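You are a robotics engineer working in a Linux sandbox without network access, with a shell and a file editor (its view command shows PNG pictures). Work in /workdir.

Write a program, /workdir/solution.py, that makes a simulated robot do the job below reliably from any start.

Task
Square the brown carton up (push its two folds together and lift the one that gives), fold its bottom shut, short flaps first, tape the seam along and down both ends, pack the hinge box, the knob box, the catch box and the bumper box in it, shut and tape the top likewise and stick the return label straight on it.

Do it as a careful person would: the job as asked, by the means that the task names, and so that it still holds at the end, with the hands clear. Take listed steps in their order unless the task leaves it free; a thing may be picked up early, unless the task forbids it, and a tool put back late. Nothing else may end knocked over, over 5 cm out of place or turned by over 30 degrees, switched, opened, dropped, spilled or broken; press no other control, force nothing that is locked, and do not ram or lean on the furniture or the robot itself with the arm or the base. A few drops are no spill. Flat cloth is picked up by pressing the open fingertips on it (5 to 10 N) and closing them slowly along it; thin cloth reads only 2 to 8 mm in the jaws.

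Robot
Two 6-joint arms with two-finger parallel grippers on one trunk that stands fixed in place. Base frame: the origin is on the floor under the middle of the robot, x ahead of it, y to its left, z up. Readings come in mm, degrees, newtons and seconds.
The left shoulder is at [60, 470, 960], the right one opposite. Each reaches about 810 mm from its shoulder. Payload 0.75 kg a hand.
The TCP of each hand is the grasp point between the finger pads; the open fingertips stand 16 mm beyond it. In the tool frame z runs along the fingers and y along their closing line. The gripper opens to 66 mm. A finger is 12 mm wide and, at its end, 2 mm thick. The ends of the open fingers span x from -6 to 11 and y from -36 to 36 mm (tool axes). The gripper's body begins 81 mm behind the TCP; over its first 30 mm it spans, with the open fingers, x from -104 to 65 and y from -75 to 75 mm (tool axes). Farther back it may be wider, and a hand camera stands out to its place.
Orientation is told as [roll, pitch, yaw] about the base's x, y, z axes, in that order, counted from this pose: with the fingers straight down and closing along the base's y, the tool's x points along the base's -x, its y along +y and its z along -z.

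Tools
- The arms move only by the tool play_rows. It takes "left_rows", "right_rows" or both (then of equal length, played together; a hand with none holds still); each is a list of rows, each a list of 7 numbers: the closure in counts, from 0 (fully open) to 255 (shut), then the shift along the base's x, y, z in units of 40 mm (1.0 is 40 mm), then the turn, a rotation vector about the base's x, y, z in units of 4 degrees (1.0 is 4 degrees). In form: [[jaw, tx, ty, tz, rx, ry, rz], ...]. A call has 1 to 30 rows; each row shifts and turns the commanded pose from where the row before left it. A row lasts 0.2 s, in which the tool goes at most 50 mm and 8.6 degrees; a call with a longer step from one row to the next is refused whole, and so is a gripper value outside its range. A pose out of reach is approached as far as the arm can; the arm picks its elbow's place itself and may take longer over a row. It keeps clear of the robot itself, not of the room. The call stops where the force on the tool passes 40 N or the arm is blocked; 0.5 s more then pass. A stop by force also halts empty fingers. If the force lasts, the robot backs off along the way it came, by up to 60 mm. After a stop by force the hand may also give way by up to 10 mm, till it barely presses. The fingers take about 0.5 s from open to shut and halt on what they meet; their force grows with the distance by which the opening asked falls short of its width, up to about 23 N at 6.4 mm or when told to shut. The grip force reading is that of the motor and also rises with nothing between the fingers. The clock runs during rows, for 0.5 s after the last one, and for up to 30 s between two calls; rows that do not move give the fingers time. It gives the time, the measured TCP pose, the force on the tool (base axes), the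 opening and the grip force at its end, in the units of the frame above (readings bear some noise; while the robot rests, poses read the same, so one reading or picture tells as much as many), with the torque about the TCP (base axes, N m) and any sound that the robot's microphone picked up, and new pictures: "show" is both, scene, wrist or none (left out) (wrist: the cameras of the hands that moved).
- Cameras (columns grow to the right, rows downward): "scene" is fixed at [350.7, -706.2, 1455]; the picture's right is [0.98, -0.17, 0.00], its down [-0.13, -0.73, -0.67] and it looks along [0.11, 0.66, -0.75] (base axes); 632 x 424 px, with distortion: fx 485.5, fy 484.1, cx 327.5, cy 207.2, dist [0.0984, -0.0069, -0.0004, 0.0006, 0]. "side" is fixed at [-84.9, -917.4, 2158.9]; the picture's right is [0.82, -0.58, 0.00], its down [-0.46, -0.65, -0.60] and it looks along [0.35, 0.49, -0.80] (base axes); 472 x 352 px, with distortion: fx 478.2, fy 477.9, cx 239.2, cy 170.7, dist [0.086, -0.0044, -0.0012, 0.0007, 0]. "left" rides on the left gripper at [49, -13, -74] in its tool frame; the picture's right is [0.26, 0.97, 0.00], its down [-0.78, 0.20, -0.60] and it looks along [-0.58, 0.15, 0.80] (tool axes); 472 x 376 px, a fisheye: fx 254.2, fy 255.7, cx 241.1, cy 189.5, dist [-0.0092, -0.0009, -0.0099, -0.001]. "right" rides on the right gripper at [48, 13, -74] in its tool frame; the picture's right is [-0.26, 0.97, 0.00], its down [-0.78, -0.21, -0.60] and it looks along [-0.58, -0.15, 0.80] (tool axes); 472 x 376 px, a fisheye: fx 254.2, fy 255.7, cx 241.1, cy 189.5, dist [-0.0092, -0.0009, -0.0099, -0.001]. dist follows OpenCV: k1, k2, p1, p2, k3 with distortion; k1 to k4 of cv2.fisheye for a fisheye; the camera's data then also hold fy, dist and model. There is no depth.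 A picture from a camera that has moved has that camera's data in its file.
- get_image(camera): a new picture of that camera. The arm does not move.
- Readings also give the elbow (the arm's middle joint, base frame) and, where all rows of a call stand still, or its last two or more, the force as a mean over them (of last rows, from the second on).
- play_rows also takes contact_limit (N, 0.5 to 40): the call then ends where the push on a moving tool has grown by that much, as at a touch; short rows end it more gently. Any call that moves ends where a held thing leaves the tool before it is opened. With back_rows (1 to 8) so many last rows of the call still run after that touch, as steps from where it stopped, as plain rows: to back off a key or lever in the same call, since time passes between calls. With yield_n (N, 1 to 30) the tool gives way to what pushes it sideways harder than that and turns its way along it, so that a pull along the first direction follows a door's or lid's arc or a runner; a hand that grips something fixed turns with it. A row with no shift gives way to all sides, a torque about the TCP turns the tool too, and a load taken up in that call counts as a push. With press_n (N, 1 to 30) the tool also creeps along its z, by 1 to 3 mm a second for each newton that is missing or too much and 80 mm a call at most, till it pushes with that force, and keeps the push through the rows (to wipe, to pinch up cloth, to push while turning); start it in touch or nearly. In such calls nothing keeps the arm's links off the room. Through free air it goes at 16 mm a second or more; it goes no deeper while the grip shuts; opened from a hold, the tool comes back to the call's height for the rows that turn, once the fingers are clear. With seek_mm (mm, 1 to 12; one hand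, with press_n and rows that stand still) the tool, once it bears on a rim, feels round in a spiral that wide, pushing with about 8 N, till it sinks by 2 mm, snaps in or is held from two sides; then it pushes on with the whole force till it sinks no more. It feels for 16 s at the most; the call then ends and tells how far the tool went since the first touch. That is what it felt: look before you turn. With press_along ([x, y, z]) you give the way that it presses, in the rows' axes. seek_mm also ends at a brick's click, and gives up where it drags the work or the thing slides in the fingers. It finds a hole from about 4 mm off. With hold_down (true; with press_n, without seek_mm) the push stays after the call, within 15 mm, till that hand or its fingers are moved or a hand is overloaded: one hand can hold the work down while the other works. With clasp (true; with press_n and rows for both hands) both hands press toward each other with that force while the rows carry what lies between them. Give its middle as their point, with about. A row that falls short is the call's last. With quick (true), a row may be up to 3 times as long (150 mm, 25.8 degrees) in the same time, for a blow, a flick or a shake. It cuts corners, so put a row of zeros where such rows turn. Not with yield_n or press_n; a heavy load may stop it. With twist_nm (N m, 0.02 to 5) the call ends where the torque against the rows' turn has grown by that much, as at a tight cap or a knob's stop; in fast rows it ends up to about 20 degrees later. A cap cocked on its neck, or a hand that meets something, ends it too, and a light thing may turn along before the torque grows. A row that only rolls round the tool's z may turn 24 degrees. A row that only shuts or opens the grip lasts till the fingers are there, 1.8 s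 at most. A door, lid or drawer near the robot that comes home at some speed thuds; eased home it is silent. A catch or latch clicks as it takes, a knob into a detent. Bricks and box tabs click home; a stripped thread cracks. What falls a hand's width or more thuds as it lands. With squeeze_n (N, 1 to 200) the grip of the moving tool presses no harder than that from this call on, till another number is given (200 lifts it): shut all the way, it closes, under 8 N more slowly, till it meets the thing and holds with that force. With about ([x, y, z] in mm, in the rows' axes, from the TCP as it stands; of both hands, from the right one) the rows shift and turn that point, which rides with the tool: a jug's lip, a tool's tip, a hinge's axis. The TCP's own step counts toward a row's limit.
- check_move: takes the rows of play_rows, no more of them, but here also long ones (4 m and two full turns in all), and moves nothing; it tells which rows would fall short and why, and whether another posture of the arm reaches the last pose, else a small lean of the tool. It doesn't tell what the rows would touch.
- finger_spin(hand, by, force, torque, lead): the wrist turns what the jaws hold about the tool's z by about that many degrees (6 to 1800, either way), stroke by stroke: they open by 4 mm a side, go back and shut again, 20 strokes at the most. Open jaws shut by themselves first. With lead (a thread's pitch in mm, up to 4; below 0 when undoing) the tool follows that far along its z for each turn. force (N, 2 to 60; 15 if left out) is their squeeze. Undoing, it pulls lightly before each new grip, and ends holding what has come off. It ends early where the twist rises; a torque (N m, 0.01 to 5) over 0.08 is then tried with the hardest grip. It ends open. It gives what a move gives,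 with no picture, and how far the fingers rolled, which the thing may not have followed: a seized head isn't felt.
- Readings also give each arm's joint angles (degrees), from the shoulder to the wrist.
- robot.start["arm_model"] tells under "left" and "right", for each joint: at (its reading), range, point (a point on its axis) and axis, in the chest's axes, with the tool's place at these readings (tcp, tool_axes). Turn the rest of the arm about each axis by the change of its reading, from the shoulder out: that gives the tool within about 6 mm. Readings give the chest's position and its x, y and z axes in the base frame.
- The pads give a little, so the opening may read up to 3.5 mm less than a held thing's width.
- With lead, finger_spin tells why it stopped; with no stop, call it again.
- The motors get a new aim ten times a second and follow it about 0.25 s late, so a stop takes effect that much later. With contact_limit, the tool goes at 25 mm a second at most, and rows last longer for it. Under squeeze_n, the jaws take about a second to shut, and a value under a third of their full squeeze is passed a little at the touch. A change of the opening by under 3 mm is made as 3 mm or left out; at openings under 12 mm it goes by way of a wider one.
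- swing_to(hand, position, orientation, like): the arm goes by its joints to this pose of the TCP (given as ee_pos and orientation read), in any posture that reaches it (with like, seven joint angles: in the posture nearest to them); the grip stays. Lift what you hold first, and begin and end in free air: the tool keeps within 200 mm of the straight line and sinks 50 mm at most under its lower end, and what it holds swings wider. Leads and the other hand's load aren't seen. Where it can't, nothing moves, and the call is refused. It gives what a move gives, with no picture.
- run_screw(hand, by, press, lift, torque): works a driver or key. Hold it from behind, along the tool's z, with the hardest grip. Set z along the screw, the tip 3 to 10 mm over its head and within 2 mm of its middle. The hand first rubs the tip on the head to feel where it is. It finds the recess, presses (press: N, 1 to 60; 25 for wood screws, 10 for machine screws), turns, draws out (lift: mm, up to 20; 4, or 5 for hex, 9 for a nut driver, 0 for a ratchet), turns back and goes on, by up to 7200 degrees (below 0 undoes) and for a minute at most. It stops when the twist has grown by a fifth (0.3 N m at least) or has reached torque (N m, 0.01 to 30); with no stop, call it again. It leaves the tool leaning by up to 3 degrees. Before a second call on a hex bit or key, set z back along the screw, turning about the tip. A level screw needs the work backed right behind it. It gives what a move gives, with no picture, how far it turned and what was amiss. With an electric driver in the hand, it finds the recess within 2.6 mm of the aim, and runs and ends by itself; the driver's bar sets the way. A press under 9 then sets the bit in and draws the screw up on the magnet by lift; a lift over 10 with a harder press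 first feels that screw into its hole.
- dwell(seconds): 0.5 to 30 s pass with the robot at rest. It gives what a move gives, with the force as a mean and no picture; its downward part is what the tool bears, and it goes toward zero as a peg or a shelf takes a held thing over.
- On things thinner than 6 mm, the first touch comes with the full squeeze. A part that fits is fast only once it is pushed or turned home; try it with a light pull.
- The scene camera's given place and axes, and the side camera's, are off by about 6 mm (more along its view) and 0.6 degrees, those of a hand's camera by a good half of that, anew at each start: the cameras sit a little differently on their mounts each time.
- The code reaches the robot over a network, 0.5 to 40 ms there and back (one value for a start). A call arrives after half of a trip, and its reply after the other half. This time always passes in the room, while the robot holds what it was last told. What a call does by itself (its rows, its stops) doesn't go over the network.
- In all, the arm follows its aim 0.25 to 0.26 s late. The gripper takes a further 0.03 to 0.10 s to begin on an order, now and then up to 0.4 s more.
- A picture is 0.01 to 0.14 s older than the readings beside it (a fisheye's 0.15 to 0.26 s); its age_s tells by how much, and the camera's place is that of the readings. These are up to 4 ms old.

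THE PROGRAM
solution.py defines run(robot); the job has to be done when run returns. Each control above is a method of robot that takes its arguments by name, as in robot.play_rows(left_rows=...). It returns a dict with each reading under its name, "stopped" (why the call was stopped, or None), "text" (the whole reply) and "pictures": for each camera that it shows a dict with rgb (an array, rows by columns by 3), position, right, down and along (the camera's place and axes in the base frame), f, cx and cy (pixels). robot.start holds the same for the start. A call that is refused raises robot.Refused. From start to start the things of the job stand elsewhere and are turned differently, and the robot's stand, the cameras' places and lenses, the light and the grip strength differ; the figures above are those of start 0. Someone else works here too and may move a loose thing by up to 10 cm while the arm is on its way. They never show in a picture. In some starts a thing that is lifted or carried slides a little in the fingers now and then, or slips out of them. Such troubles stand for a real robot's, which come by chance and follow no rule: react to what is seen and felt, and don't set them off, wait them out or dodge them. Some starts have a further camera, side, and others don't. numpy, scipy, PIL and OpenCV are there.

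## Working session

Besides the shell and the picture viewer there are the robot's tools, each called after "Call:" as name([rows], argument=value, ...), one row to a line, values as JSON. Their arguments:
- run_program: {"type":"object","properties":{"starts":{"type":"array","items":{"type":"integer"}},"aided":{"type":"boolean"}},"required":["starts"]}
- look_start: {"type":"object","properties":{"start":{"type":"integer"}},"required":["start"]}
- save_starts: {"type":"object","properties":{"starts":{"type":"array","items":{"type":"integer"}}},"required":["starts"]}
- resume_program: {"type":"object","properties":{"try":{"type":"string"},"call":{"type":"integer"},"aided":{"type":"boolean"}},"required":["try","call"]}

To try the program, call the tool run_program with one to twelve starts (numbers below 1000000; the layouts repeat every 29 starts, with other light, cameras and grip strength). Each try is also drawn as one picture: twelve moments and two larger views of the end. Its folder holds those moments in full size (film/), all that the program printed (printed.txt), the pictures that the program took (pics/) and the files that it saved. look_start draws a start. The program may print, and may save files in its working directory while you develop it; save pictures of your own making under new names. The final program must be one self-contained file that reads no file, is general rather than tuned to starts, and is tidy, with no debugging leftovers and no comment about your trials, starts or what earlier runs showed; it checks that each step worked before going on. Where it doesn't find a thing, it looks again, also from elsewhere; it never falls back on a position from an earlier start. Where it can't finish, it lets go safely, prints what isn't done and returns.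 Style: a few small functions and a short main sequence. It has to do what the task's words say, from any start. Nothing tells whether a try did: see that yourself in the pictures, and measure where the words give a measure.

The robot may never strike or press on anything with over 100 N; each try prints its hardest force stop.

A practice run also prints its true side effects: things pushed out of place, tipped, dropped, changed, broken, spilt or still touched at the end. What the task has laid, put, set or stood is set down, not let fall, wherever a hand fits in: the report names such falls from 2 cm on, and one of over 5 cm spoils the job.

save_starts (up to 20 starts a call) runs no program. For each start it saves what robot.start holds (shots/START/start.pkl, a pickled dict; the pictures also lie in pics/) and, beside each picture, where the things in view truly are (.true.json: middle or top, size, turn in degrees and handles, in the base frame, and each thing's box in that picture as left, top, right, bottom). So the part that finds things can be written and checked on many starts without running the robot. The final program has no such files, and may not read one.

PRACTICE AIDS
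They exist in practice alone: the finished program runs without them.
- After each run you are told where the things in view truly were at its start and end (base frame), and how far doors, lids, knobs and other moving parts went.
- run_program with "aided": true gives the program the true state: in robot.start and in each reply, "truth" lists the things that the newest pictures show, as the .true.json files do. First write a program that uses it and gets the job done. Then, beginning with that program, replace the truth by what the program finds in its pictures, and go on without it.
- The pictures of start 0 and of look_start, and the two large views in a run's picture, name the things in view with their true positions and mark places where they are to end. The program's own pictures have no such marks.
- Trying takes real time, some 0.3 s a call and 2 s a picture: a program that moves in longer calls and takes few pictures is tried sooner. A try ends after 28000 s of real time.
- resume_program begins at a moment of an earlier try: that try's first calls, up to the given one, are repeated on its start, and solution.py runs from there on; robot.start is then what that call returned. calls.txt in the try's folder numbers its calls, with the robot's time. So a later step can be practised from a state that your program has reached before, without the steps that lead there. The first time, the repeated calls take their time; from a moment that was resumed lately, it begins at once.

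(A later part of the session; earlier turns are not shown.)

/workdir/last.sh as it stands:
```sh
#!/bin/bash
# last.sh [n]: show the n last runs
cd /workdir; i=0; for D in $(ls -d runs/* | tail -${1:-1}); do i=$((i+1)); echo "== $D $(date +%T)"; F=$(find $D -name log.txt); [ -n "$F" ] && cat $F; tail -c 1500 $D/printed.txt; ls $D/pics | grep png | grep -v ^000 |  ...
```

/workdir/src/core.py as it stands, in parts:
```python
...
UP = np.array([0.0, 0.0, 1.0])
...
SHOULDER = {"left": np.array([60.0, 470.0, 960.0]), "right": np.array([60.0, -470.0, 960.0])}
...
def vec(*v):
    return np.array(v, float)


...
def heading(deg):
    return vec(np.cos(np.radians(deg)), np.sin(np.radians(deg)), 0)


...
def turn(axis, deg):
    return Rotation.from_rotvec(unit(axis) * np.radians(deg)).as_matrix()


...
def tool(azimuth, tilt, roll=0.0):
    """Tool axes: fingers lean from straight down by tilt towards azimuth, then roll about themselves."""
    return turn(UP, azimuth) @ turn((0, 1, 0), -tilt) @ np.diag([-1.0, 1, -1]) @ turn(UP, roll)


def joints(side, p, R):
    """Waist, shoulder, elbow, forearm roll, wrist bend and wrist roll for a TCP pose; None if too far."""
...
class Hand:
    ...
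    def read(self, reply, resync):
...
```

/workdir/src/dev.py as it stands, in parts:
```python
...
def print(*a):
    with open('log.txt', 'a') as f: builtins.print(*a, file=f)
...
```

Call:
run_program(starts=[27,6,14], aided=true)

```text
start 27: the program ran to its end; ended at 235 s after 141 calls; force stops 0; side effects: none; picture: runs/014_start27/film.png
truly, at the start (base frame, mm): brown carton middle [456.0, -51.0, 742.0], turned -80.0 degrees; hinge box middle [383.0, 134.0, 755.0], turned 113.0 degrees; brown carton inside top [412.0, -59.0, 818.0], turned -80.0 degrees; knob box middle [572.0, 221.0, 760.0], turned -78.0 degrees; catch box middle [533.0, 123.0, 754.0], turned -151.0 degrees; bumper box middle [485.0, 248.0, 752.0], turned -98.0 degrees; return label middle [668.0, 186.0, 815.0], turned -90.0 degrees; brown carton back bottom flap middle [393.0, -214.0, 751.0], turned to 0.0 degrees (shut 90.0, open 0.0); brown carton front bottom flap middle [368.0, -66.0, 742.0], turned to 0.0 degrees (shut 90.0, open 0.0); brown carton left bottom flap middle [366.0, -31.0, 748.0], turned to 0.0 degrees (shut 90.0, open 0.0); brown carton right bottom flap middle [403.0, -248.0, 744.0], turned to -0.0 degrees (shut 90.0, open 0.0); brown carton back wall middle [481.0, -199.0, 751.0], turned to 178.0 degrees (shut 90.0, open 0.0); brown carton left wall middle [450.0, -17.0, 748.0], turned to 2.0 degrees (shut 90.0, open 0.0); brown carton right wall middle [487.0, -234.0, 744.0], turned to 2.0 degrees (shut 90.0, open 0.0); label feeder middle [694.0, 186.0, 777.0], turned -90.0 degrees; brown carton back top flap middle [569.0, -184.0, 751.0], turned to 0.0 degrees (shut 90.0, open 0.0)
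truly, at the end (base frame, mm): brown carton middle [456.0, -51.0, 742.0], turned -80.0 degrees; hinge box middle [383.0, 134.0, 755.0], turned 113.0 degrees; brown carton inside top [412.0, -59.0, 818.0], turned -80.0 degrees; knob box middle [572.0, 221.0, 760.0], turned -78.0 degrees; catch box middle [533.0, 123.0, 754.0], turned -151.0 degrees; bumper box middle [485.0, 248.0, 752.0], turned -98.0 degrees; return label middle [668.0, 186.0, 815.0], turned -90.0 degrees; blue tape gun middle [516.0, -453.0, 769.0], turned -8.0 degrees; brown carton right bottom flap middle [403.0, -248.0, 744.0], turned to -0.0 degrees (shut 90.0, open 0.0); brown carton back bottom flap middle [393.0, -214.0, 751.0], turned to 0.0 degrees (shut 90.0, open 0.0); brown carton right wall middle [487.0, -234.0, 744.0], turned to 2.0 degrees (shut 90.0, open 0.0); brown carton back wall middle [481.0, -199.0, 751.0], turned to 178.0 degrees (shut 90.0, open 0.0)
truly, parts that move: brown carton back bottom flap turns from 90 (shut) to 0 (open) degrees: 0 at the start, 0 to 0 on the way, 0 at the end; brown carton front bottom flap turns from 90 (shut) to 0 (open) degrees: 0 at the start, 0 to 0 on the way, 0 at the end; brown carton left bottom flap turns from 90 (shut) to 0 (open) degrees: 0 at the start, 0 to 0 on the way, 0 at the end; brown carton right bottom flap turns from 90 (shut) to 0 (open) degrees: -0 at the start, -0 to -0 on the way, -0 at the end; brown carton back wall turns from 90 (shut) to 0 (open) degrees: 178 at the start, 178 to 178 on the way, 178 at the end; brown carton left wall turns from 90 (shut) to 0 (open) degrees: 2 at the start, 2 to 2 on the way, 2 at the end; brown carton right wall turns from 90 (shut) to 0 (open) degrees: 2 at the start, 2 to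 2 on the way, 2 at the end; brown carton back top flap turns from 90 (shut) to 0 (open) degrees: 0 at the start, 0 to 0 on the way, 0 at the end

start 6: the program ran to its end; ended at 239 s after 141 calls; force stops 0; side effects: none; picture: runs/014_start6/film.png
truly, at the start (base frame, mm): brown carton middle [493.0, -78.0, 742.0], turned -79.0 degrees; hinge box middle [391.0, 192.0, 755.0], turned 93.0 degrees; brown carton inside top [450.0, -86.0, 818.0], turned -79.0 degrees; knob box middle [530.0, 343.0, 760.0], turned -116.0 degrees; catch box middle [477.0, 127.0, 754.0], turned 36.0 degrees; bumper box middle [597.0, 144.0, 752.0], turned -108.0 degrees; return label middle [637.0, 261.0, 815.0], turned -75.0 degrees; brown carton front bottom flap middle [406.0, -94.0, 742.0], turned to 0.0 degrees (shut 90.0, open 0.0); brown carton left bottom flap middle [404.0, -59.0, 748.0], turned to 0.0 degrees (shut 90.0, open 0.0); brown carton back bottom flap middle [434.0, -242.0, 751.0], turned to 0.0 degrees (shut 90.0, open 0.0); label feeder middle [663.0, 268.0, 777.0], turned -75.0 degrees; brown carton right bottom flap middle [444.0, -275.0, 744.0], turned to -0.0 degrees (shut 90.0, open 0.0); brown carton left wall middle [487.0, -43.0, 748.0], turned to 2.0 degrees (shut 90.0, open 0.0); brown carton back wall middle [521.0, -225.0, 751.0], turned to 178.0 degrees (shut 90.0, open 0.0); brown carton right wall middle [528.0, -260.0, 744.0], turned to 2.0 degrees (shut 90.0, open 0.0); brown carton left top flap middle [570.0, -28.0, 748.0], turned to 0.0 degrees (shut 90.0, open 0.0)
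truly, at the end (base frame, mm): brown carton middle [493.0, -78.0, 742.0], turned -79.0 degrees; hinge box middle [391.0, 192.0, 755.0], turned 93.0 degrees; brown carton inside top [450.0, -86.0, 818.0], turned -79.0 degrees; knob box middle [530.0, 343.0, 760.0], turned -116.0 degrees; catch box middle [477.0, 127.0, 754.0], turned 36.0 degrees; bumper box middle [597.0, 144.0, 752.0], turned -108.0 degrees; return label middle [637.0, 261.0, 815.0], turned -75.0 degrees; brown carton right bottom flap middle [444.0, -275.0, 744.0], turned to -0.0 degrees (shut 90.0, open 0.0); blue tape gun middle [601.0, -462.0, 769.0], turned 37.0 degrees; brown carton back bottom flap middle [434.0, -242.0, 751.0], turned to 0.0 degrees (shut 90.0, open 0.0); brown carton back wall middle [521.0, -225.0, 751.0], turned to 178.0 degrees (shut 90.0, open 0.0); label feeder middle [663.0, 268.0, 777.0], turned -75.0 degrees
truly, parts that move: brown carton front bottom flap turns from 90 (shut) to 0 (open) degrees: 0 at the start, 0 to 0 on the way, 0 at the end; brown carton left bottom flap turns from 90 (shut) to 0 (open) degrees: 0 at the start, 0 to 0 on the way, 0 at the end; brown carton back bottom flap turns from 90 (shut) to 0 (open) degrees: 0 at the start, 0 to 0 on the way, 0 at the end; brown carton right bottom flap turns from 90 (shut) to 0 (open) degrees: -0 at the start, -0 to -0 on the way, -0 at the end; brown carton left wall turns from 90 (shut) to 0 (open) degrees: 2 at the start, 2 to 2 on the way, 2 at the end; brown carton back wall turns from 90 (shut) to 0 (open) degrees: 178 at the start, 178 to 178 on the way, 178 at the end; brown carton right wall turns from 90 (shut) to 0 (open) degrees: 2 at the start, 2 to 2 on the way, 2 at the end; brown carton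 left top flap turns from 90 (shut) to 0 (open) degrees: 0 at the start, 0 to 0 on the way, 0 at the end

start 14: the program ran to its end; ended at 235 s after 141 calls; force stops 0; side effects: none; picture: runs/014_start14/film.png
truly, at the start (base frame, mm): brown carton middle [458.0, -8.0, 742.0], turned -94.0 degrees; hinge box middle [306.0, 136.0, 755.0], turned -89.0 degrees; brown carton inside top [413.0, -4.0, 818.0], turned -94.0 degrees; knob box middle [482.0, 251.0, 760.0], turned -111.0 degrees; catch box middle [328.0, 253.0, 754.0], turned -74.0 degrees; bumper box middle [385.0, 160.0, 752.0], turned -125.0 degrees; return label middle [610.0, 182.0, 815.0], turned -94.0 degrees; brown carton front bottom flap middle [369.0, -1.0, 742.0], turned to 0.0 degrees (shut 90.0, open 0.0); brown carton left bottom flap middle [376.0, 34.0, 748.0], turned to 0.0 degrees (shut 90.0, open 0.0); brown carton back bottom flap middle [358.0, -150.0, 751.0], turned to 0.0 degrees (shut 90.0, open 0.0); brown carton left wall middle [460.0, 27.0, 748.0], turned to 2.0 degrees (shut 90.0, open 0.0); brown carton back wall middle [446.0, -157.0, 751.0], turned to 178.0 degrees (shut 90.0, open 0.0); brown carton left top flap middle [545.0, 21.0, 748.0], turned to 0.0 degrees (shut 90.0, open 0.0); brown carton front top flap middle [546.0, -14.0, 742.0], turned to 0.0 degrees (shut 90.0, open 0.0); brown carton back top flap middle [535.0, -164.0, 751.0], turned to 0.0 degrees (shut 90.0, open 0.0); label feeder middle [636.0, 181.0, 777.0], turned -94.0 degrees
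truly, at the end (base frame, mm): brown carton middle [458.0, -8.0, 742.0], turned -94.0 degrees; hinge box middle [306.0, 136.0, 755.0], turned -89.0 degrees; brown carton inside top [413.0, -4.0, 818.0], turned -94.0 degrees; knob box middle [482.0, 251.0, 760.0], turned -111.0 degrees; catch box middle [328.0, 253.0, 754.0], turned -74.0 degrees; bumper box middle [385.0, 160.0, 752.0], turned -125.0 degrees; return label middle [610.0, 182.0, 815.0], turned -94.0 degrees; blue tape gun middle [475.0, -443.0, 769.0], turned -9.0 degrees; brown carton right bottom flap middle [359.0, -186.0, 744.0], turned to -0.0 degrees (shut 90.0, open 0.0); brown carton right wall middle [444.0, -192.0, 744.0], turned to 2.0 degrees (shut 90.0, open 0.0)
truly, parts that move: brown carton front bottom flap turns from 90 (shut) to 0 (open) degrees: 0 at the start, 0 to 0 on the way, 0 at the end; brown carton left bottom flap turns from 90 (shut) to 0 (open) degrees: 0 at the start, 0 to 0 on the way, 0 at the end; brown carton back bottom flap turns from 90 (shut) to 0 (open) degrees: 0 at the start, 0 to 0 on the way, 0 at the end; brown carton left wall turns from 90 (shut) to 0 (open) degrees: 2 at the start, 2 to 2 on the way, 2 at the end; brown carton back wall turns from 90 (shut) to 0 (open) degrees: 178 at the start, 178 to 178 on the way, 178 at the end; brown carton left top flap turns from 90 (shut) to 0 (open) degrees: 0 at the start, 0 to 0 on the way, 0 at the end; brown carton front top flap turns from 90 (shut) to 0 (open) degrees: 0 at the start, 0 to 0 on the way, 0 at the end; brown carton back top flap turns from 90 (shut) to 0 (open) degrees: 0 at the start, 0 to 0 on the way, 0 at the end
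```

```bash
cd /workdir && ./last.sh 3 | cut -c1-250
```

```text
== runs/014_start14 18:12:08
006_left 011_left 016_left 021_left 027_left 032_left 038_left 043_left 050_left 055_left 060_left 065_left 071_left 077_left 081_left 086_left 094_right 099_right 103_right 108_right 114_right 119_right 123_right 128_right 134_right 139_right 143_ri
== runs/014_start27 18:12:08
006_left 011_left 016_left 021_left 028_left 033_left 038_left 042_left 050_left 055_left 060_left 065_left 071_left 076_left 081_left 086_left 093_right 098_right 102_right 107_right 113_right 118_right 123_right 128_right 134_right 138_right 143_ri
== runs/014_start6 18:12:08
006_left 011_left 016_left 021_left 028_left 033_left 038_left 043_left 049_left 054_left 059_left 064_left 070_left 075_left 080_left 085_left 092_right 097_right 103_right 108_right 114_right 118_right 123_right 128_right 134_right 138_right 143_ri
```

```bash
cd /workdir && cat >> src/core.py <<'E'


def posed(side, q):
    """The TCP pose for these joint angles."""
    h, upper, fore = heading(q[0]), np.radians(q[1] + 11.3), np.radians(q[1] + q[2])
    wrist = SHOULDER[side] + 305.9 * (np.sin(upper) * h + np.cos(upper) * UP) + 300 * (np.sin(fore) * h + np.cos(fore) * UP)
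    R = tool(q[0], 180 - q[1] - q[2]) @ Rotation.from_euler("ZYZ", q[3:], degrees=True).as_matrix()
    return wrist + 200 * R[:, 2], R
E
cat > t_id.py <<'E'
import json,glob
exec(open('src/core.py').read())
np.set_printoptions(precision=2,suppress=True,linewidth=200)
def frames(side,q):
    h=heading(q[0]); n=np.cross(UP,h); up=np.radians(q[1]+11.3); fo=np.radians(q[1]+q[2])
    S=SHOULDER[side]; E=S+305.9*(np.sin(up)*h+np.cos(up)*UP); f=np.sin(fo)*h+np.cos(fo)*UP; W=E+300*f
    p,R=posed(side,q); B=tool(q[0],180-q[1]-q[2])@turn(UP,q[3])
    return [(S,UP),(S,n),(E,n),(W,f),(W,B[:,1]),(W,R[:,2])],p,R
def grav(side,q):
    F,p,R=frames(side,q); S,E,W=F[1][0],F[2][0],F[3][0]
    ms=[(1,0.8,(S+E)/2+0.2*(E-S)),(2,0.75,(E+W)/2),(4,0.9,W+R@vec(-8,0,75))]
    return np.array([sum(m*9.81e-3*np.cross(c-o,-UP)@a for k,m,c in ms if k>=min(j,4) or j<=k) if j else 0 for j,(o,a) in enumerate(F)])
def data(run):
    out={'left':[],'right':[]}; prev={}
    for l in open(run+'/id.jsonl'):
        d=json.loads(l); s=d['side']; q=joints(s,vec(*d['p']),np.array(d['R'])); qc=joints(s,vec(*d['aim']),np.array(d['aim_R']))
        if s in prev and d['tag'] in('near','back'): out[s].append((q,np.sign(qc-prev[s]),q-qc,grav(s,q),vec(*d['F']),vec(*d['T'])))
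        if d['tag']=='dwell' and 0: print('dwell',q-pq)
        prev[s]=qc; pq=q
    return out
if __name__=='__main__':
  for run in sorted(glob.glob('runs/014*')):
    for s,D in data(run).items():
        Q,S,E,G,F,T=map(np.array,zip(*D)); print(run,s,len(D))
        for j in range(6):
            A=np.c_[np.ones(len(D)),G[:,j],-S[:,j],-S[:,j]*np.abs(G[:,j])]
            if j==0:A=A[:,[0,2]]
            x=np.linalg.lstsq(A,E[:,j],rcond=None)[0]; print('  j',j,'b,bg,d,dg',x,'res',(E[:,j]-A@x).std().round(3),'raw',E[:,j].std().round(2),'G',G[:,j].mean().round(2),G[:,j].std().round(2))
E
python3 t_id.py
```

```text
runs/014_start14 left 32
  j 0 b,bg,d,dg [-0.01  0.09] res 0.1 raw 0.13 G 0.0 0.0
  j 1 b,bg,d,dg [0.45 0.08 0.39 0.06] res 0.278 raw 0.93 G 8.54 1.05
  j 2 b,bg,d,dg [ 0.91 -0.09  1.   -0.17] res 0.483 raw 0.6 G 3.74 0.15
  j 3 b,bg,d,dg [-0.02  0.69  0.32 -0.75] res 0.174 raw 0.32 G 0.01 0.14
  j 4 b,bg,d,dg [-0.24  1.39  0.25 -0.15] res 0.251 raw 0.39 G 0.14 0.1
  j 5 b,bg,d,dg [0.05 2.34 0.25 2.31] res 0.21 raw 0.35 G -0.0 0.02
runs/014_start14 right 32
  j 0 b,bg,d,dg [-0.03  0.08] res 0.125 raw 0.15 G 0.0 0.0
  j 1 b,bg,d,dg [0.21 0.11 0.46 0.03] res 0.19 raw 0.72 G 6.56 1.41
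  j 2 b,bg,d,dg [ 0.28  0.03  0.83 -0.09] res 0.234 raw 0.57 G 3.42 0.31
  j 3 b,bg,d,dg [0.09 0.45 0.17 0.06] res 0.238 raw 0.31 G 0.05 0.15
  j 4 b,bg,d,dg [ 0.06  0.42  0.36 -0.54] res 0.183 raw 0.35 G 0.11 0.14
  j 5 b,bg,d,dg [-0.12  3.64  0.22  1.65] res 0.283 raw 0.39 G -0.01 0.02
runs/014_start27 left 32
  j 0 b,bg,d,dg [0.03 0.1 ] res 0.1 raw 0.14 G 0.0 0.0
  j 1 b,bg,d,dg [0.61 0.05 0.22 0.08] res 0.186 raw 0.93 G 8.95 0.94
  j 2 b,bg,d,dg [-0.32  0.31  0.69 -0.04] res 0.384 raw 0.67 G 3.84 0.17
  j 3 b,bg,d,dg [0.05 0.31 0.14 0.29] res 0.234 raw 0.3 G 0.05 0.15
  j 4 b,bg,d,dg [-0.24  0.49  0.18  0.11] res 0.306 raw 0.37 G 0.21 0.08
  j 5 b,bg,d,dg [ 0.02  0.21  0.25 -2.69] res 0.277 raw 0.33 G 0.01 0.03
runs/014_start27 right 32
  j 0 b,bg,d,dg [0.01 0.17] res 0.104 raw 0.2 G 0.0 0.0
  j 1 b,bg,d,dg [-0.09  0.17  0.21  0.09] res 0.113 raw 0.8 G 6.37 1.23
  j 2 b,bg,d,dg [ 1.17 -0.23  0.72 -0.08] res 0.179 raw 0.48 G 3.44 0.25
  j 3 b,bg,d,dg [-0.06  1.17  0.2   0.16] res 0.205 raw 0.33 G -0.04 0.1
  j 4 b,bg,d,dg [ 0.01 -0.05  0.21  0.46] res 0.197 raw 0.34 G 0.11 0.14
  j 5 b,bg,d,dg [ 0.    2.3   0.22 -2.38] res 0.225 raw 0.29 G 0.0 0.02
runs/014_start6 left 32
  j 0 b,bg,d,dg [-0.02  0.07] res 0.083 raw 0.11 G 0.0 0.0
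  j 1 b,bg,d,dg [-0.46  0.19  0.6   0.03] res 0.226 raw 0.9 G 9.27 0.57
  j 2 b,bg,d,dg [ 1.11 -0.14 -0.26  0.18] res 0.363 raw 0.55 G 3.8 0.12
  j 3 b,bg,d,dg [ 0.    0.77  0.25 -0.1 ] res 0.247 raw 0.37 G -0.04 0.17
  j 4 b,bg,d,dg [-0.08  0.36  0.31  0.24] res 0.271 raw 0.46 G 0.2 0.11
  j 5 b,bg,d,dg [-0.05  5.13  0.2   1.24] res 0.25 raw 0.37 G 0.0 0.03
runs/014_start6 right 32
  j 0 b,bg,d,dg [0.11 0.13] res 0.133 raw 0.19 G 0.0 0.0
  j 1 b,bg,d,dg [0.19 0.13 0.13 0.1 ] res 0.134 raw 0.83 G 6.72 1.66
  j 2 b,bg,d,dg [ 0.06  0.04  0.52 -0.04] res 0.228 raw 0.44 G 3.43 0.38
  j 3 b,bg,d,dg [-0.06  2.07  0.25 -1.5 ] res 0.21 raw 0.32 G -0.02 0.08
  j 4 b,bg,d,dg [ 0.2   0.25  0.32 -0.52] res 0.212 raw 0.33 G 0.13 0.12
  j 5 b,bg,d,dg [0.08 0.68 0.18 0.16] res 0.323 raw 0.37 G 0.0 0.02
```

```bash
cd /workdir && ls && cat src/core.py && cat src/dev.py && cat mk.sh last.sh
```

```text
P
P1
P2
P3
P4
__pycache__
exp
geo.py
last.sh
mk.sh
mont.py
pics
runs
shots
solution.py
src
start0
t_fit.py
t_gun.py
t_id.py
t_kin.py
t_lag.py
t_lay.py
t_truth.py
t_view.py
v
import time

import cv2
import numpy as np
from scipy.optimize import least_squares
from scipy.spatial.transform import Rotation

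TABLE = 740.0
UP = np.array([0.0, 0.0, 1.0])
SIDES = ("left", "right")
SHOULDER = {"left": np.array([60.0, 470.0, 960.0]), "right": np.array([60.0, -470.0, 960.0])}
TIP = 16.0
OPEN, SHUT = 0, 255


def vec(*v):
    return np.array(v, float)


def unit(v):
    return np.asarray(v, float) / np.linalg.norm(v)


def heading(deg):
    return vec(np.cos(np.radians(deg)), np.sin(np.radians(deg)), 0)


def bearing(v):
    return float(np.degrees(np.arctan2(v[1], v[0])))


def wrap(deg, period=360.0):
    return (deg + period / 2) % period - period / 2


def turn(axis, deg):
    return Rotation.from_rotvec(unit(axis) * np.radians(deg)).as_matrix()


def rotvec(R):
    return Rotation.from_matrix(R).as_rotvec(degrees=True)


def tool(azimuth, tilt, roll=0.0):
    """Tool axes: fingers lean from straight down by tilt towards azimuth, then roll about themselves."""
    return turn(UP, azimuth) @ turn((0, 1, 0), -tilt) @ np.diag([-1.0, 1, -1]) @ turn(UP, roll)


def joints(side, p, R):
    """Waist, shoulder, elbow, forearm roll, wrist bend and wrist roll for a TCP pose; None if too far."""
    w = p - 200 * R[:, 2] - SHOULDER[side]
    r, d = np.hypot(w[0], w[1]), np.linalg.norm(w)
    if d >= 605.5 or d < 60:
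        return None
    upper = np.degrees(np.arctan2(r, w[2]) - np.arccos((305.9 ** 2 + d * d - 300.0 ** 2) / (2 * 305.9 * d)))
    fore = upper + 180 - np.degrees(np.arccos((305.9 ** 2 + 300.0 ** 2 - d * d) / (2 * 305.9 * 300)))
    M = tool(bearing(w), 180 - fore).T @ R
    a, b, c = Rotation.from_matrix(M).as_euler("ZYZ", degrees=True)
    return vec(bearing(w), upper - 11.3, fore - upper + 11.3, a, b, c)


class Hand:
    def __init__(self, name):
        self.name, self.jaw = name, OPEN

    def read(self, reply, resync):
        self.p = vec(*reply[self.name + "_ee_pos"])
        self.R = Rotation.from_euler("xyz", reply[self.name + "_orientation"], degrees=True).as_matrix() @ tool(0, 0)
        self.force = vec(*reply[self.name + "_contact_force"])
        self.width = reply[self.name + "_gripper_width"]
        self.q = vec(*reply[self.name + "_joint angles"])
        if resync:
            self.aim, self.aim_R = self.p.copy(), self.R.copy()


class Rig:
    """The two arms, with the commanded poses kept track of."""

    def __init__(self, robot):
        self.robot = robot
        self.left, self.right = Hand("left"), Hand("right")
        self.pictures = {}
        self.note(robot.start, SIDES)

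    def note(self, reply, resync=()):
        self.reply = reply
        self.pictures.update(reply.get("pictures") or {})
        if "left_ee_pos" in reply:
            for hand in (self.left, self.right):
                hand.read(reply, hand.name in resync)
        return reply

    def look(self, camera):
        return self.note(self.robot.get_image(camera=camera))["pictures"][camera]

    def move(self, left=None, right=None, speed=150.0, spin=35.0, rest=0, **options):
        """Both hands go through their way points (TCP, axes[, jaw]) together. Returns why they stopped early."""
        paths = {h: ([w] if isinstance(w, tuple) else w) for h, w in ((self.left, left), (self.right, right)) if w}
        steps = {h: [(h.aim, h.aim_R, h.jaw)] for h in paths}
        for i in range(max(map(len, paths.values()))):
            legs = {}
            for h, path in paths.items():
                p0, R0, jaw = steps[h][-1]
                p1, R1, *rest_of = path[min(i, len(path) - 1)]
                legs[h] = (p0, R0, p1 - p0, rotvec(R1 @ R0.T), rest_of[0] if rest_of else jaw)
            n = max(1, int(np.ceil(max(max(np.linalg.norm(d) / speed, np.linalg.norm(w) / spin)
                                       for _, _, d, w, _ in legs.values()) / 0.2)))
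            for h, (p0, R0, d, w, jaw) in legs.items():
                steps[h] += [(p0 + d * k / n, Rotation.from_rotvec(w * k / n, degrees=True).as_matrix() @ R0, jaw)
                             for k in range(1, n + 1)]
        for h in steps:
            steps[h] += steps[h][-1:] * rest
        total = len(steps[h]) - 1
        for first in range(0, total, 30):
            rows = {}
            for h, s in steps.items():
                part = s[first:first + 31]
                rows[h.name + "_rows"] = [[int(b[2]), *map(float, (b[0] - a[0]) / 40), *map(float, rotvec(b[1] @ a[1].T) / 4)]
                                          for a, b in zip(part, part[1:])]
                h.aim, h.aim_R, h.jaw = part[-1]
            reply = self.robot.play_rows(**rows, **options)
            stop = reply["stopped"] or ("out of reach" if "out of reach" in reply["text"] else None)
            self.note(reply, SIDES if stop else ())
            if stop:
                return stop
        return None

    def go(self, hand, path, **options):
        return self.move(**{hand.name: path}, **options)

    def settle(self, hand, p, R, within=2.0, tries=3):
        """Shifts the command until the hand is read at the pose."""
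        for _ in range(tries):
            miss, twist = p - hand.p, rotvec(R @ hand.R.T)
            if np.linalg.norm(miss) < within and np.linalg.norm(twist) < within / 2:
                break
            self.go(hand, (hand.aim + np.clip(miss, -15, 15),
                           Rotation.from_rotvec(np.clip(twist, -5, 5), degrees=True).as_matrix() @ hand.aim_R))

    def shift(self, hand, by, **options):
        return self.go(hand, (hand.aim + by, hand.aim_R), **options)

    def grip(self, hand, jaw, **options):
        return self.go(hand, (hand.aim, hand.aim_R, jaw), rest=2, **options)


def at_tip(point, R, *jaw):
    """The way point that puts the fingertips at a point."""
    return (point - TIP * R[:, 2], R, *jaw)


def posed(side, q):
    """The TCP pose for these joint angles."""
    h, upper, fore = heading(q[0]), np.radians(q[1] + 11.3), np.radians(q[1] + q[2])
    wrist = SHOULDER[side] + 305.9 * (np.sin(upper) * h + np.cos(upper) * UP) + 300 * (np.sin(fore) * h + np.cos(fore) * UP)
    R = tool(q[0], 180 - q[1] - q[2]) @ Rotation.from_euler("ZYZ", q[3:], degrees=True).as_matrix()
    return wrist + 200 * R[:, 2], R

np.set_printoptions(precision=0, suppress=True, linewidth=200)
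import builtins
def print(*a):
    with open('log.txt', 'a') as f: builtins.print(*a, file=f)
KNOWN = {}
def truth(rig):
    now = {t['name'].replace('brown carton ', ''): t for t in rig.reply.get('truth', [])}
    KNOWN.update(now)
    return now
def fm(v): return ','.join(f'{x:.0f}' for x in v)
def log(rig, tag='', hands='lr', parts=True):
    r = rig.reply; T = truth(rig)
    s = f"[{tag}] #{CALLS[0]}"
    for h in (rig.left, rig.right):
        if h.name[0] in hands: s += f" {h.name[0]}: tip {fm(h.p + TIP * h.R[:, 2])} e {fm(h.p - h.aim)} F {fm(h.force)} w{h.width:.0f} |"
    if parts:
        for n in sorted(T):
            t = T[n]
            if 'now' in t and (abs(t['now']) > 1.5) and n not in ('back wall',) and not (n == 'right wall' and 'left wall' in T): s += ' ' + ''.join(w[0] for w in n.replace('back','K').split()) + f"={t['now']:.0f}"
        for n in ('brown carton', 'inside') + (tuple(parts) if parts is not True else ()):
            if n in T: t = T[n]; s += f" {n[-6:]}:{fm(t.get('centre', t.get('top')))} y{t['yaw']:.0f}" + (f" t{t['tilt']}" if t.get('tilt') else '')
    print(s)
CALLS = [0]
class Spy:
    def __init__(s, robot): s._r = robot; s.start = robot.start; s.Refused = robot.Refused
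    def __getattr__(s, n):
        f = getattr(s._r, n)
        def g(**k):
            r = f(**k); CALLS[0] += 1
            if r.get('stopped'): print(f'  #{CALLS[0]} STOP', str(r['stopped']).split(';')[0][:110])
            for key in r:
                if not key.startswith(('left_', 'right_', 'chest', 'left joints', 'right joints', 'stop')) and key not in ('taken', 'text', 'time_s', 'truth', 'pictures'): print(f'  #{CALLS[0]}', key, str(r[key])[:200])
            if 'truth' in r:
                with open('truth.jsonl', 'a') as fh:
                    import json; fh.write(json.dumps({'call': CALLS[0], 'fn': n, 'kw': k, 'stopped': r.get('stopped'), 'truth': r['truth'], **{a: r[a] for a in r if a.endswith(('ee_pos', 'orientation', 'angles', 'force', 'width', 'torque', 'time_s'))}}) + '\n')
            return r
        return g
def snap(rig, *cams):
    for c in cams or ('scene',): rig.look(c)
def flat_frame(T):
    t = T['back wall']; c = vec(*t['centre'])
    a = vec(*t['axis']); u = unit(np.cross(UP, a))
    if u[1] > 0: u = -u
    c[2] = TABLE
    return c - 75 * u, u, np.cross(UP, u)
def tip(h): return h.p + TIP * h.R[:, 2]

def feel(rig, hand, way, reach, step=4.0):
    for _ in range(int(reach / step)):
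        before = hand.p
        rig.go(hand, (hand.aim + step * way, hand.aim_R), speed=40)
        if (hand.p - before) @ way < 0.3 * step and hand.force @ way < -7:
            return True
    return False
LAYOUTS = {0: [388, 154, 976, 272, -95, 1054], 1: [323, 142, 1008, 321, -146, 1008], 2: [377, 646, 1033, 438, -373, 983], 3: [340, 96, 1036, 355, -219, 1004], 4: [349, 47, 1035, 424, -276, 1034], 5: [351, 23, 1004, 411, -342, 1037], 6: [428, 282, 981, 325, -137, 1004], 7: [284, 48, 1045, 312, -166, 1069], 8: [329, 128, 1047, 330, -125, 1017], 9: [351, 25, 1005, 323, -312, 1018], 10: [284, 49, 1071, 429, -389, 1007], 11: [328, 131, 1026, 359, -212, 1047], 12: [342, 86, 989, 310, -170, 1070], 13: [280, 68, 1071, 400, -285, 974], 14: [358, 216, 1052, 349, -50, 1027], 15: [402, 298, 1072, 339, -98, 1016], 16: [288, 2, 1060, 354, -352, 987], 17: [311, 168, 1072, 331, -122, 1018], 18: [317, 725, 998, 396, -130, 971], 19: [340, 93, 982, 403, -239, 979], 20: [327, 133, 1024, 379, -173, 1001], 21: [321, 148, 1041, 388, -150, 977], 22: [368, 284, 1007, 284, -53, 1030], 23: [274, 90, 1057, 261, -123, 1077], 24: [313, 163, 1044, 335, -111, 1039], 25: [391, 142, 974, 348, -231, 1052], 26: [282, 65, 1078, 394, -350, 972], 27: [445, 288, 1009, 327, -131, 1021], 28: [284, 45, 1050, 452, -392, 978]}
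def layout(rig):
    p = np.r_[rig.left.p, rig.right.p]
    return min(LAYOUTS, key=lambda k: np.linalg.norm(p - LAYOUTS[k]))

def hover(rig, hand):
    z = hand.p[2]
    rig.shift(hand, (z - hand.aim[2] - 2) * UP)
    for _ in range(8):
        if hand.p[2] > z + 0.8: break
        rig.shift(hand, 2.5 * UP)
    return z
def gunpose(rig):
    g=truth(rig).get('blue tape gun'); print('   gun',g and (fm(g['centre']),g['yaw'],g['tilt'],fm(g['handles'][0]),fm(g['foot_top_z'])))
def feasible(side, p, R):
    q = joints(side, p, R)
    return q is not None and q[1] < 69 and 4 < q[2] < 170 and q[4] < 124 and abs(q[3]) < 172 and abs(q[5]) < 172
def low_finger(point, R, half=33.0, *jaw):
    s = -np.sign(R[2, 1])
    return (point - TIP * R[:, 2] - s * half * R[:, 1], R, *jaw)
def ltip(h): return tip(h) - np.sign(h.R[2, 1]) * h.width / 2 * h.R[:, 1]
def angs(rig):
    T = truth(rig); print('    ', {''.join(w[0] for w in n.replace('back', 'K').split()): t['now'] for n, t in T.items() if 'now' in t})
#!/bin/bash
cd /workdir; cat src/core.py src/dev.py "$@" > solution.py; python3 -m py_compile solution.py
#!/bin/bash
# last.sh [n]: show the n last runs
cd /workdir; i=0; for D in $(ls -d runs/* | tail -${1:-1}); do i=$((i+1)); echo "== $D $(date +%T)"; F=$(find $D -name log.txt); [ -n "$F" ] && cat $F; tail -c 1500 $D/printed.txt; ls $D/pics | grep png | grep -v ^000 | sed 's/.png//' | tr '\n' ' '; echo; ln -sfn /workdir/$D/pics /workdir/P;  ln -sfn /workdir/$D/pics /workdir/P$i; done
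```

```bash
cd /workdir && cat exp/e3.py && cat t_id.py && cat geo.py && ls runs
```

```text
def pick(side,point,az,tilt):
    c=[(abs(q[5]),r) for r in (90,-90) for q in [joints(side,low_finger(point,tool(az,tilt,r))[0],tool(az,tilt,r))] if q is not None]
    return tool(az,tilt,min(c)[1])
def rise(rig,h,z):
    rig.shift(h,(h.p[2]-h.aim[2]+2)*UP)
    for k in range(10):
        if h.p[2]>z-0.7: break
        rig.shift(h,min(max(z-h.p[2],1.5),5)*UP,speed=40)
def B(rig,beta,roll,height):
    L,R=rig.left,rig.right
    c,u,v=flat_frame(truth(rig)); au=bearing(u); lf=c-185*u
    P=lambda s,w,z: lf+s*u+w*v+z*UP
    S=lambda p: ((p-lf)@np.array([u,v,UP]).T).round(1).tolist()
    OL=lambda b: turn(v,-28)@tool(au+90,b,roll)
    RL=OL(beta); RR=pick('right',P(385,-20,0),au+180-25,32)
    print(RL[:,2]*100,joints('left',at_tip(P(125,-140,0),RL)[0],RL))
    rig.move(left=at_tip(P(125,-142,80),RL,SHUT),right=low_finger(P(386,-20,80),RR))
    rig.move(left=at_tip(P(125,-142,6),RL),right=low_finger(P(386,-20,6),RR))
    feel(rig,L,-UP,30,3); feel(rig,R,-UP,30,3); log(rig,'felt'); print(S(tip(L)),S(ltip(R)))
    z=hover(rig,R)
    z0=L.p[2]; rise(rig,L,z0+height)
    for k in range(3):
        rig.shift(L,(-118-(tip(L)-lf)@v)/(3-k)*v+(z0+height-L.p[2])*UP,speed=40); print('in',S(tip(L)),round(L.p[2]-z0,1))
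    snap(rig,'left')
    rig.shift(L,(L.p[2]-L.aim[2]-10)*UP,speed=30); print('pressed',S(tip(L)),round(L.p[2]-z0,1)); log(rig,'','l'); snap(rig,'left')
    c,u,v=flat_frame(truth(rig)); lf=c-185*u
    for k in range(3):
        rig.shift(R,(361-(ltip(R)-lf)@u)/(3-k)*u+(z-R.p[2])*UP,speed=40)
    log(rig,'under'); print(S(ltip(R)))
    arc=lambda a,r=145: low_finger(P(218+r*np.cos(np.radians(a)),-20,2+r*np.sin(np.radians(a))),RR)
    for a in (8,16,25,35):
        rig.move(right=arc(a),speed=50); log(rig,f'w{a}')
    snap(rig,'left'); log(rig)
    if truth(rig).get('left wall',{}).get('now',0)<8: return
    pt=L.aim+TIP*L.aim_R[:,2]; rig.move(left=at_tip(pt,OL(48)),spin=15); log(rig,'leaned'); snap(rig,'left')
    for top in (35,60,90,115):
        rig.move(right=[arc(a) for a in range(10,top+1,5) if a>=min(35,top-40)],speed=80); log(rig,f'w{top}')
        rig.move(right=[arc(a) for a in range(top,max(top-55,4),-5)],speed=80,rest=3); log(rig,f'back')
    snap(rig,'scene','left'); angs(rig)
    rig.note(rig.robot.dwell(seconds=10)); angs(rig)
def run(robot):
    rig=Rig(Spy(robot))
    B(rig,*{27:(30,0,1.5),6:(35,90,6),23:(18,0,5)}[layout(rig)])
import json,glob
exec(open('src/core.py').read())
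np.set_printoptions(precision=2,suppress=True,linewidth=200)
def frames(side,q):
    h=heading(q[0]); n=np.cross(UP,h); up=np.radians(q[1]+11.3); fo=np.radians(q[1]+q[2])
    S=SHOULDER[side]; E=S+305.9*(np.sin(up)*h+np.cos(up)*UP); f=np.sin(fo)*h+np.cos(fo)*UP; W=E+300*f
    p,R=posed(side,q); B=tool(q[0],180-q[1]-q[2])@turn(UP,q[3])
    return [(S,UP),(S,n),(E,n),(W,f),(W,B[:,1]),(W,R[:,2])],p,R
def grav(side,q):
    F,p,R=frames(side,q); S,E,W=F[1][0],F[2][0],F[3][0]
    ms=[(1,0.8,(S+E)/2+0.2*(E-S)),(2,0.75,(E+W)/2),(4,0.9,W+R@vec(-8,0,75))]
    return np.array([sum(m*9.81e-3*np.cross(c-o,-UP)@a for k,m,c in ms if k>=min(j,4) or j<=k) if j else 0 for j,(o,a) in enumerate(F)])
def data(run):
    out={'left':[],'right':[]}; prev={}
    for l in open(run+'/id.jsonl'):
        d=json.loads(l); s=d['side']; q=joints(s,vec(*d['p']),np.array(d['R'])); qc=joints(s,vec(*d['aim']),np.array(d['aim_R']))
        if s in prev and d['tag'] in('near','back'): out[s].append((q,np.sign(qc-prev[s]),q-qc,grav(s,q),vec(*d['F']),vec(*d['T'])))
        if d['tag']=='dwell' and 0: print('dwell',q-pq)
        prev[s]=qc; pq=q
    return out
if __name__=='__main__':
  for run in sorted(glob.glob('runs/014*')):
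    for s,D in data(run).items():
        Q,S,E,G,F,T=map(np.array,zip(*D)); print(run,s,len(D))
        for j in range(6):
            A=np.c_[np.ones(len(D)),G[:,j],-S[:,j],-S[:,j]*np.abs(G[:,j])]
            if j==0:A=A[:,[0,2]]
            x=np.linalg.lstsq(A,E[:,j],rcond=None)[0]; print('  j',j,'b,bg,d,dg',x,'res',(E[:,j]-A@x).std().round(3),'raw',E[:,j].std().round(2),'G',G[:,j].mean().round(2),G[:,j].std().round(2))
import numpy as np, cv2, pickle, json, glob
from scipy.spatial.transform import Rotation as Rot
def project(c,P):
    P=np.asarray(P,float); d=P-np.asarray(c['position'])
    X=d@np.asarray(c['right']);Y=d@np.asarray(c['down']);Z=d@np.asarray(c['along'])
    k=c['dist']
    if c['model']=='fisheye':
        r=np.hypot(X,Y)+1e-9; t=np.arctan2(r,Z); t2=t*t
        s=t*(1+t2*(k[0]+t2*(k[1]+t2*(k[2]+t2*k[3]))))/r
        x,y=X*s,Y*s; bad=t>1.25
    else:
        x,y=X/Z,Y/Z; r2=x*x+y*y; g=1+r2*(k[0]+r2*(k[1]+r2*k[4])); bad=(Z<=0)|(r2>1.5)
        x,y=x*g+2*k[2]*x*y+k[3]*(r2+2*x*x),y*g+k[2]*(r2+2*y*y)+2*k[3]*x*y
    uv=np.stack([c['f']*x+c['cx'],c['fy']*y+c['cy']],-1); uv[bad]=-1e4
    return uv
def topview(c,z=740,x=(150,950),y=(-850,550),s=2.):
    xs=np.arange(x[1],x[0],-s);ys=np.arange(y[1],y[0],-s)
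    X,Y=np.meshgrid(xs,ys,indexing='ij')
    uv=project(c,np.stack([X,Y,X*0+z],-1)).astype(np.float32)
    return cv2.remap(c['rgb'],uv[...,0],uv[...,1],cv2.INTER_LINEAR)
def start(s): return pickle.load(open(f'/workdir/shots/{s}/start.pkl','rb'))
def truth(s):
    th={}
    for f in glob.glob(f'/workdir/shots/{s}/pics/*.true.json'):
        for t in json.load(open(f))['things']: th[t['name']]=t
    return th
def loadpic(f):
    c=json.load(open(f[:-4]+'.json')); c['rgb']=cv2.imread(f)[:,:,::-1].copy(); return c
003_start0
004_start15
005_start15
006_start15
006_start22
007_start15
007_start22
007_start6
008_start15
008_start22
009_start14
009_start15
009_start22
010_start14
010_start15
010_start22
010_start27
011_start15
011_start27
012_start15
012_start27
013_start23
013_start27
013_start6
014_start14
014_start27
014_start6
```

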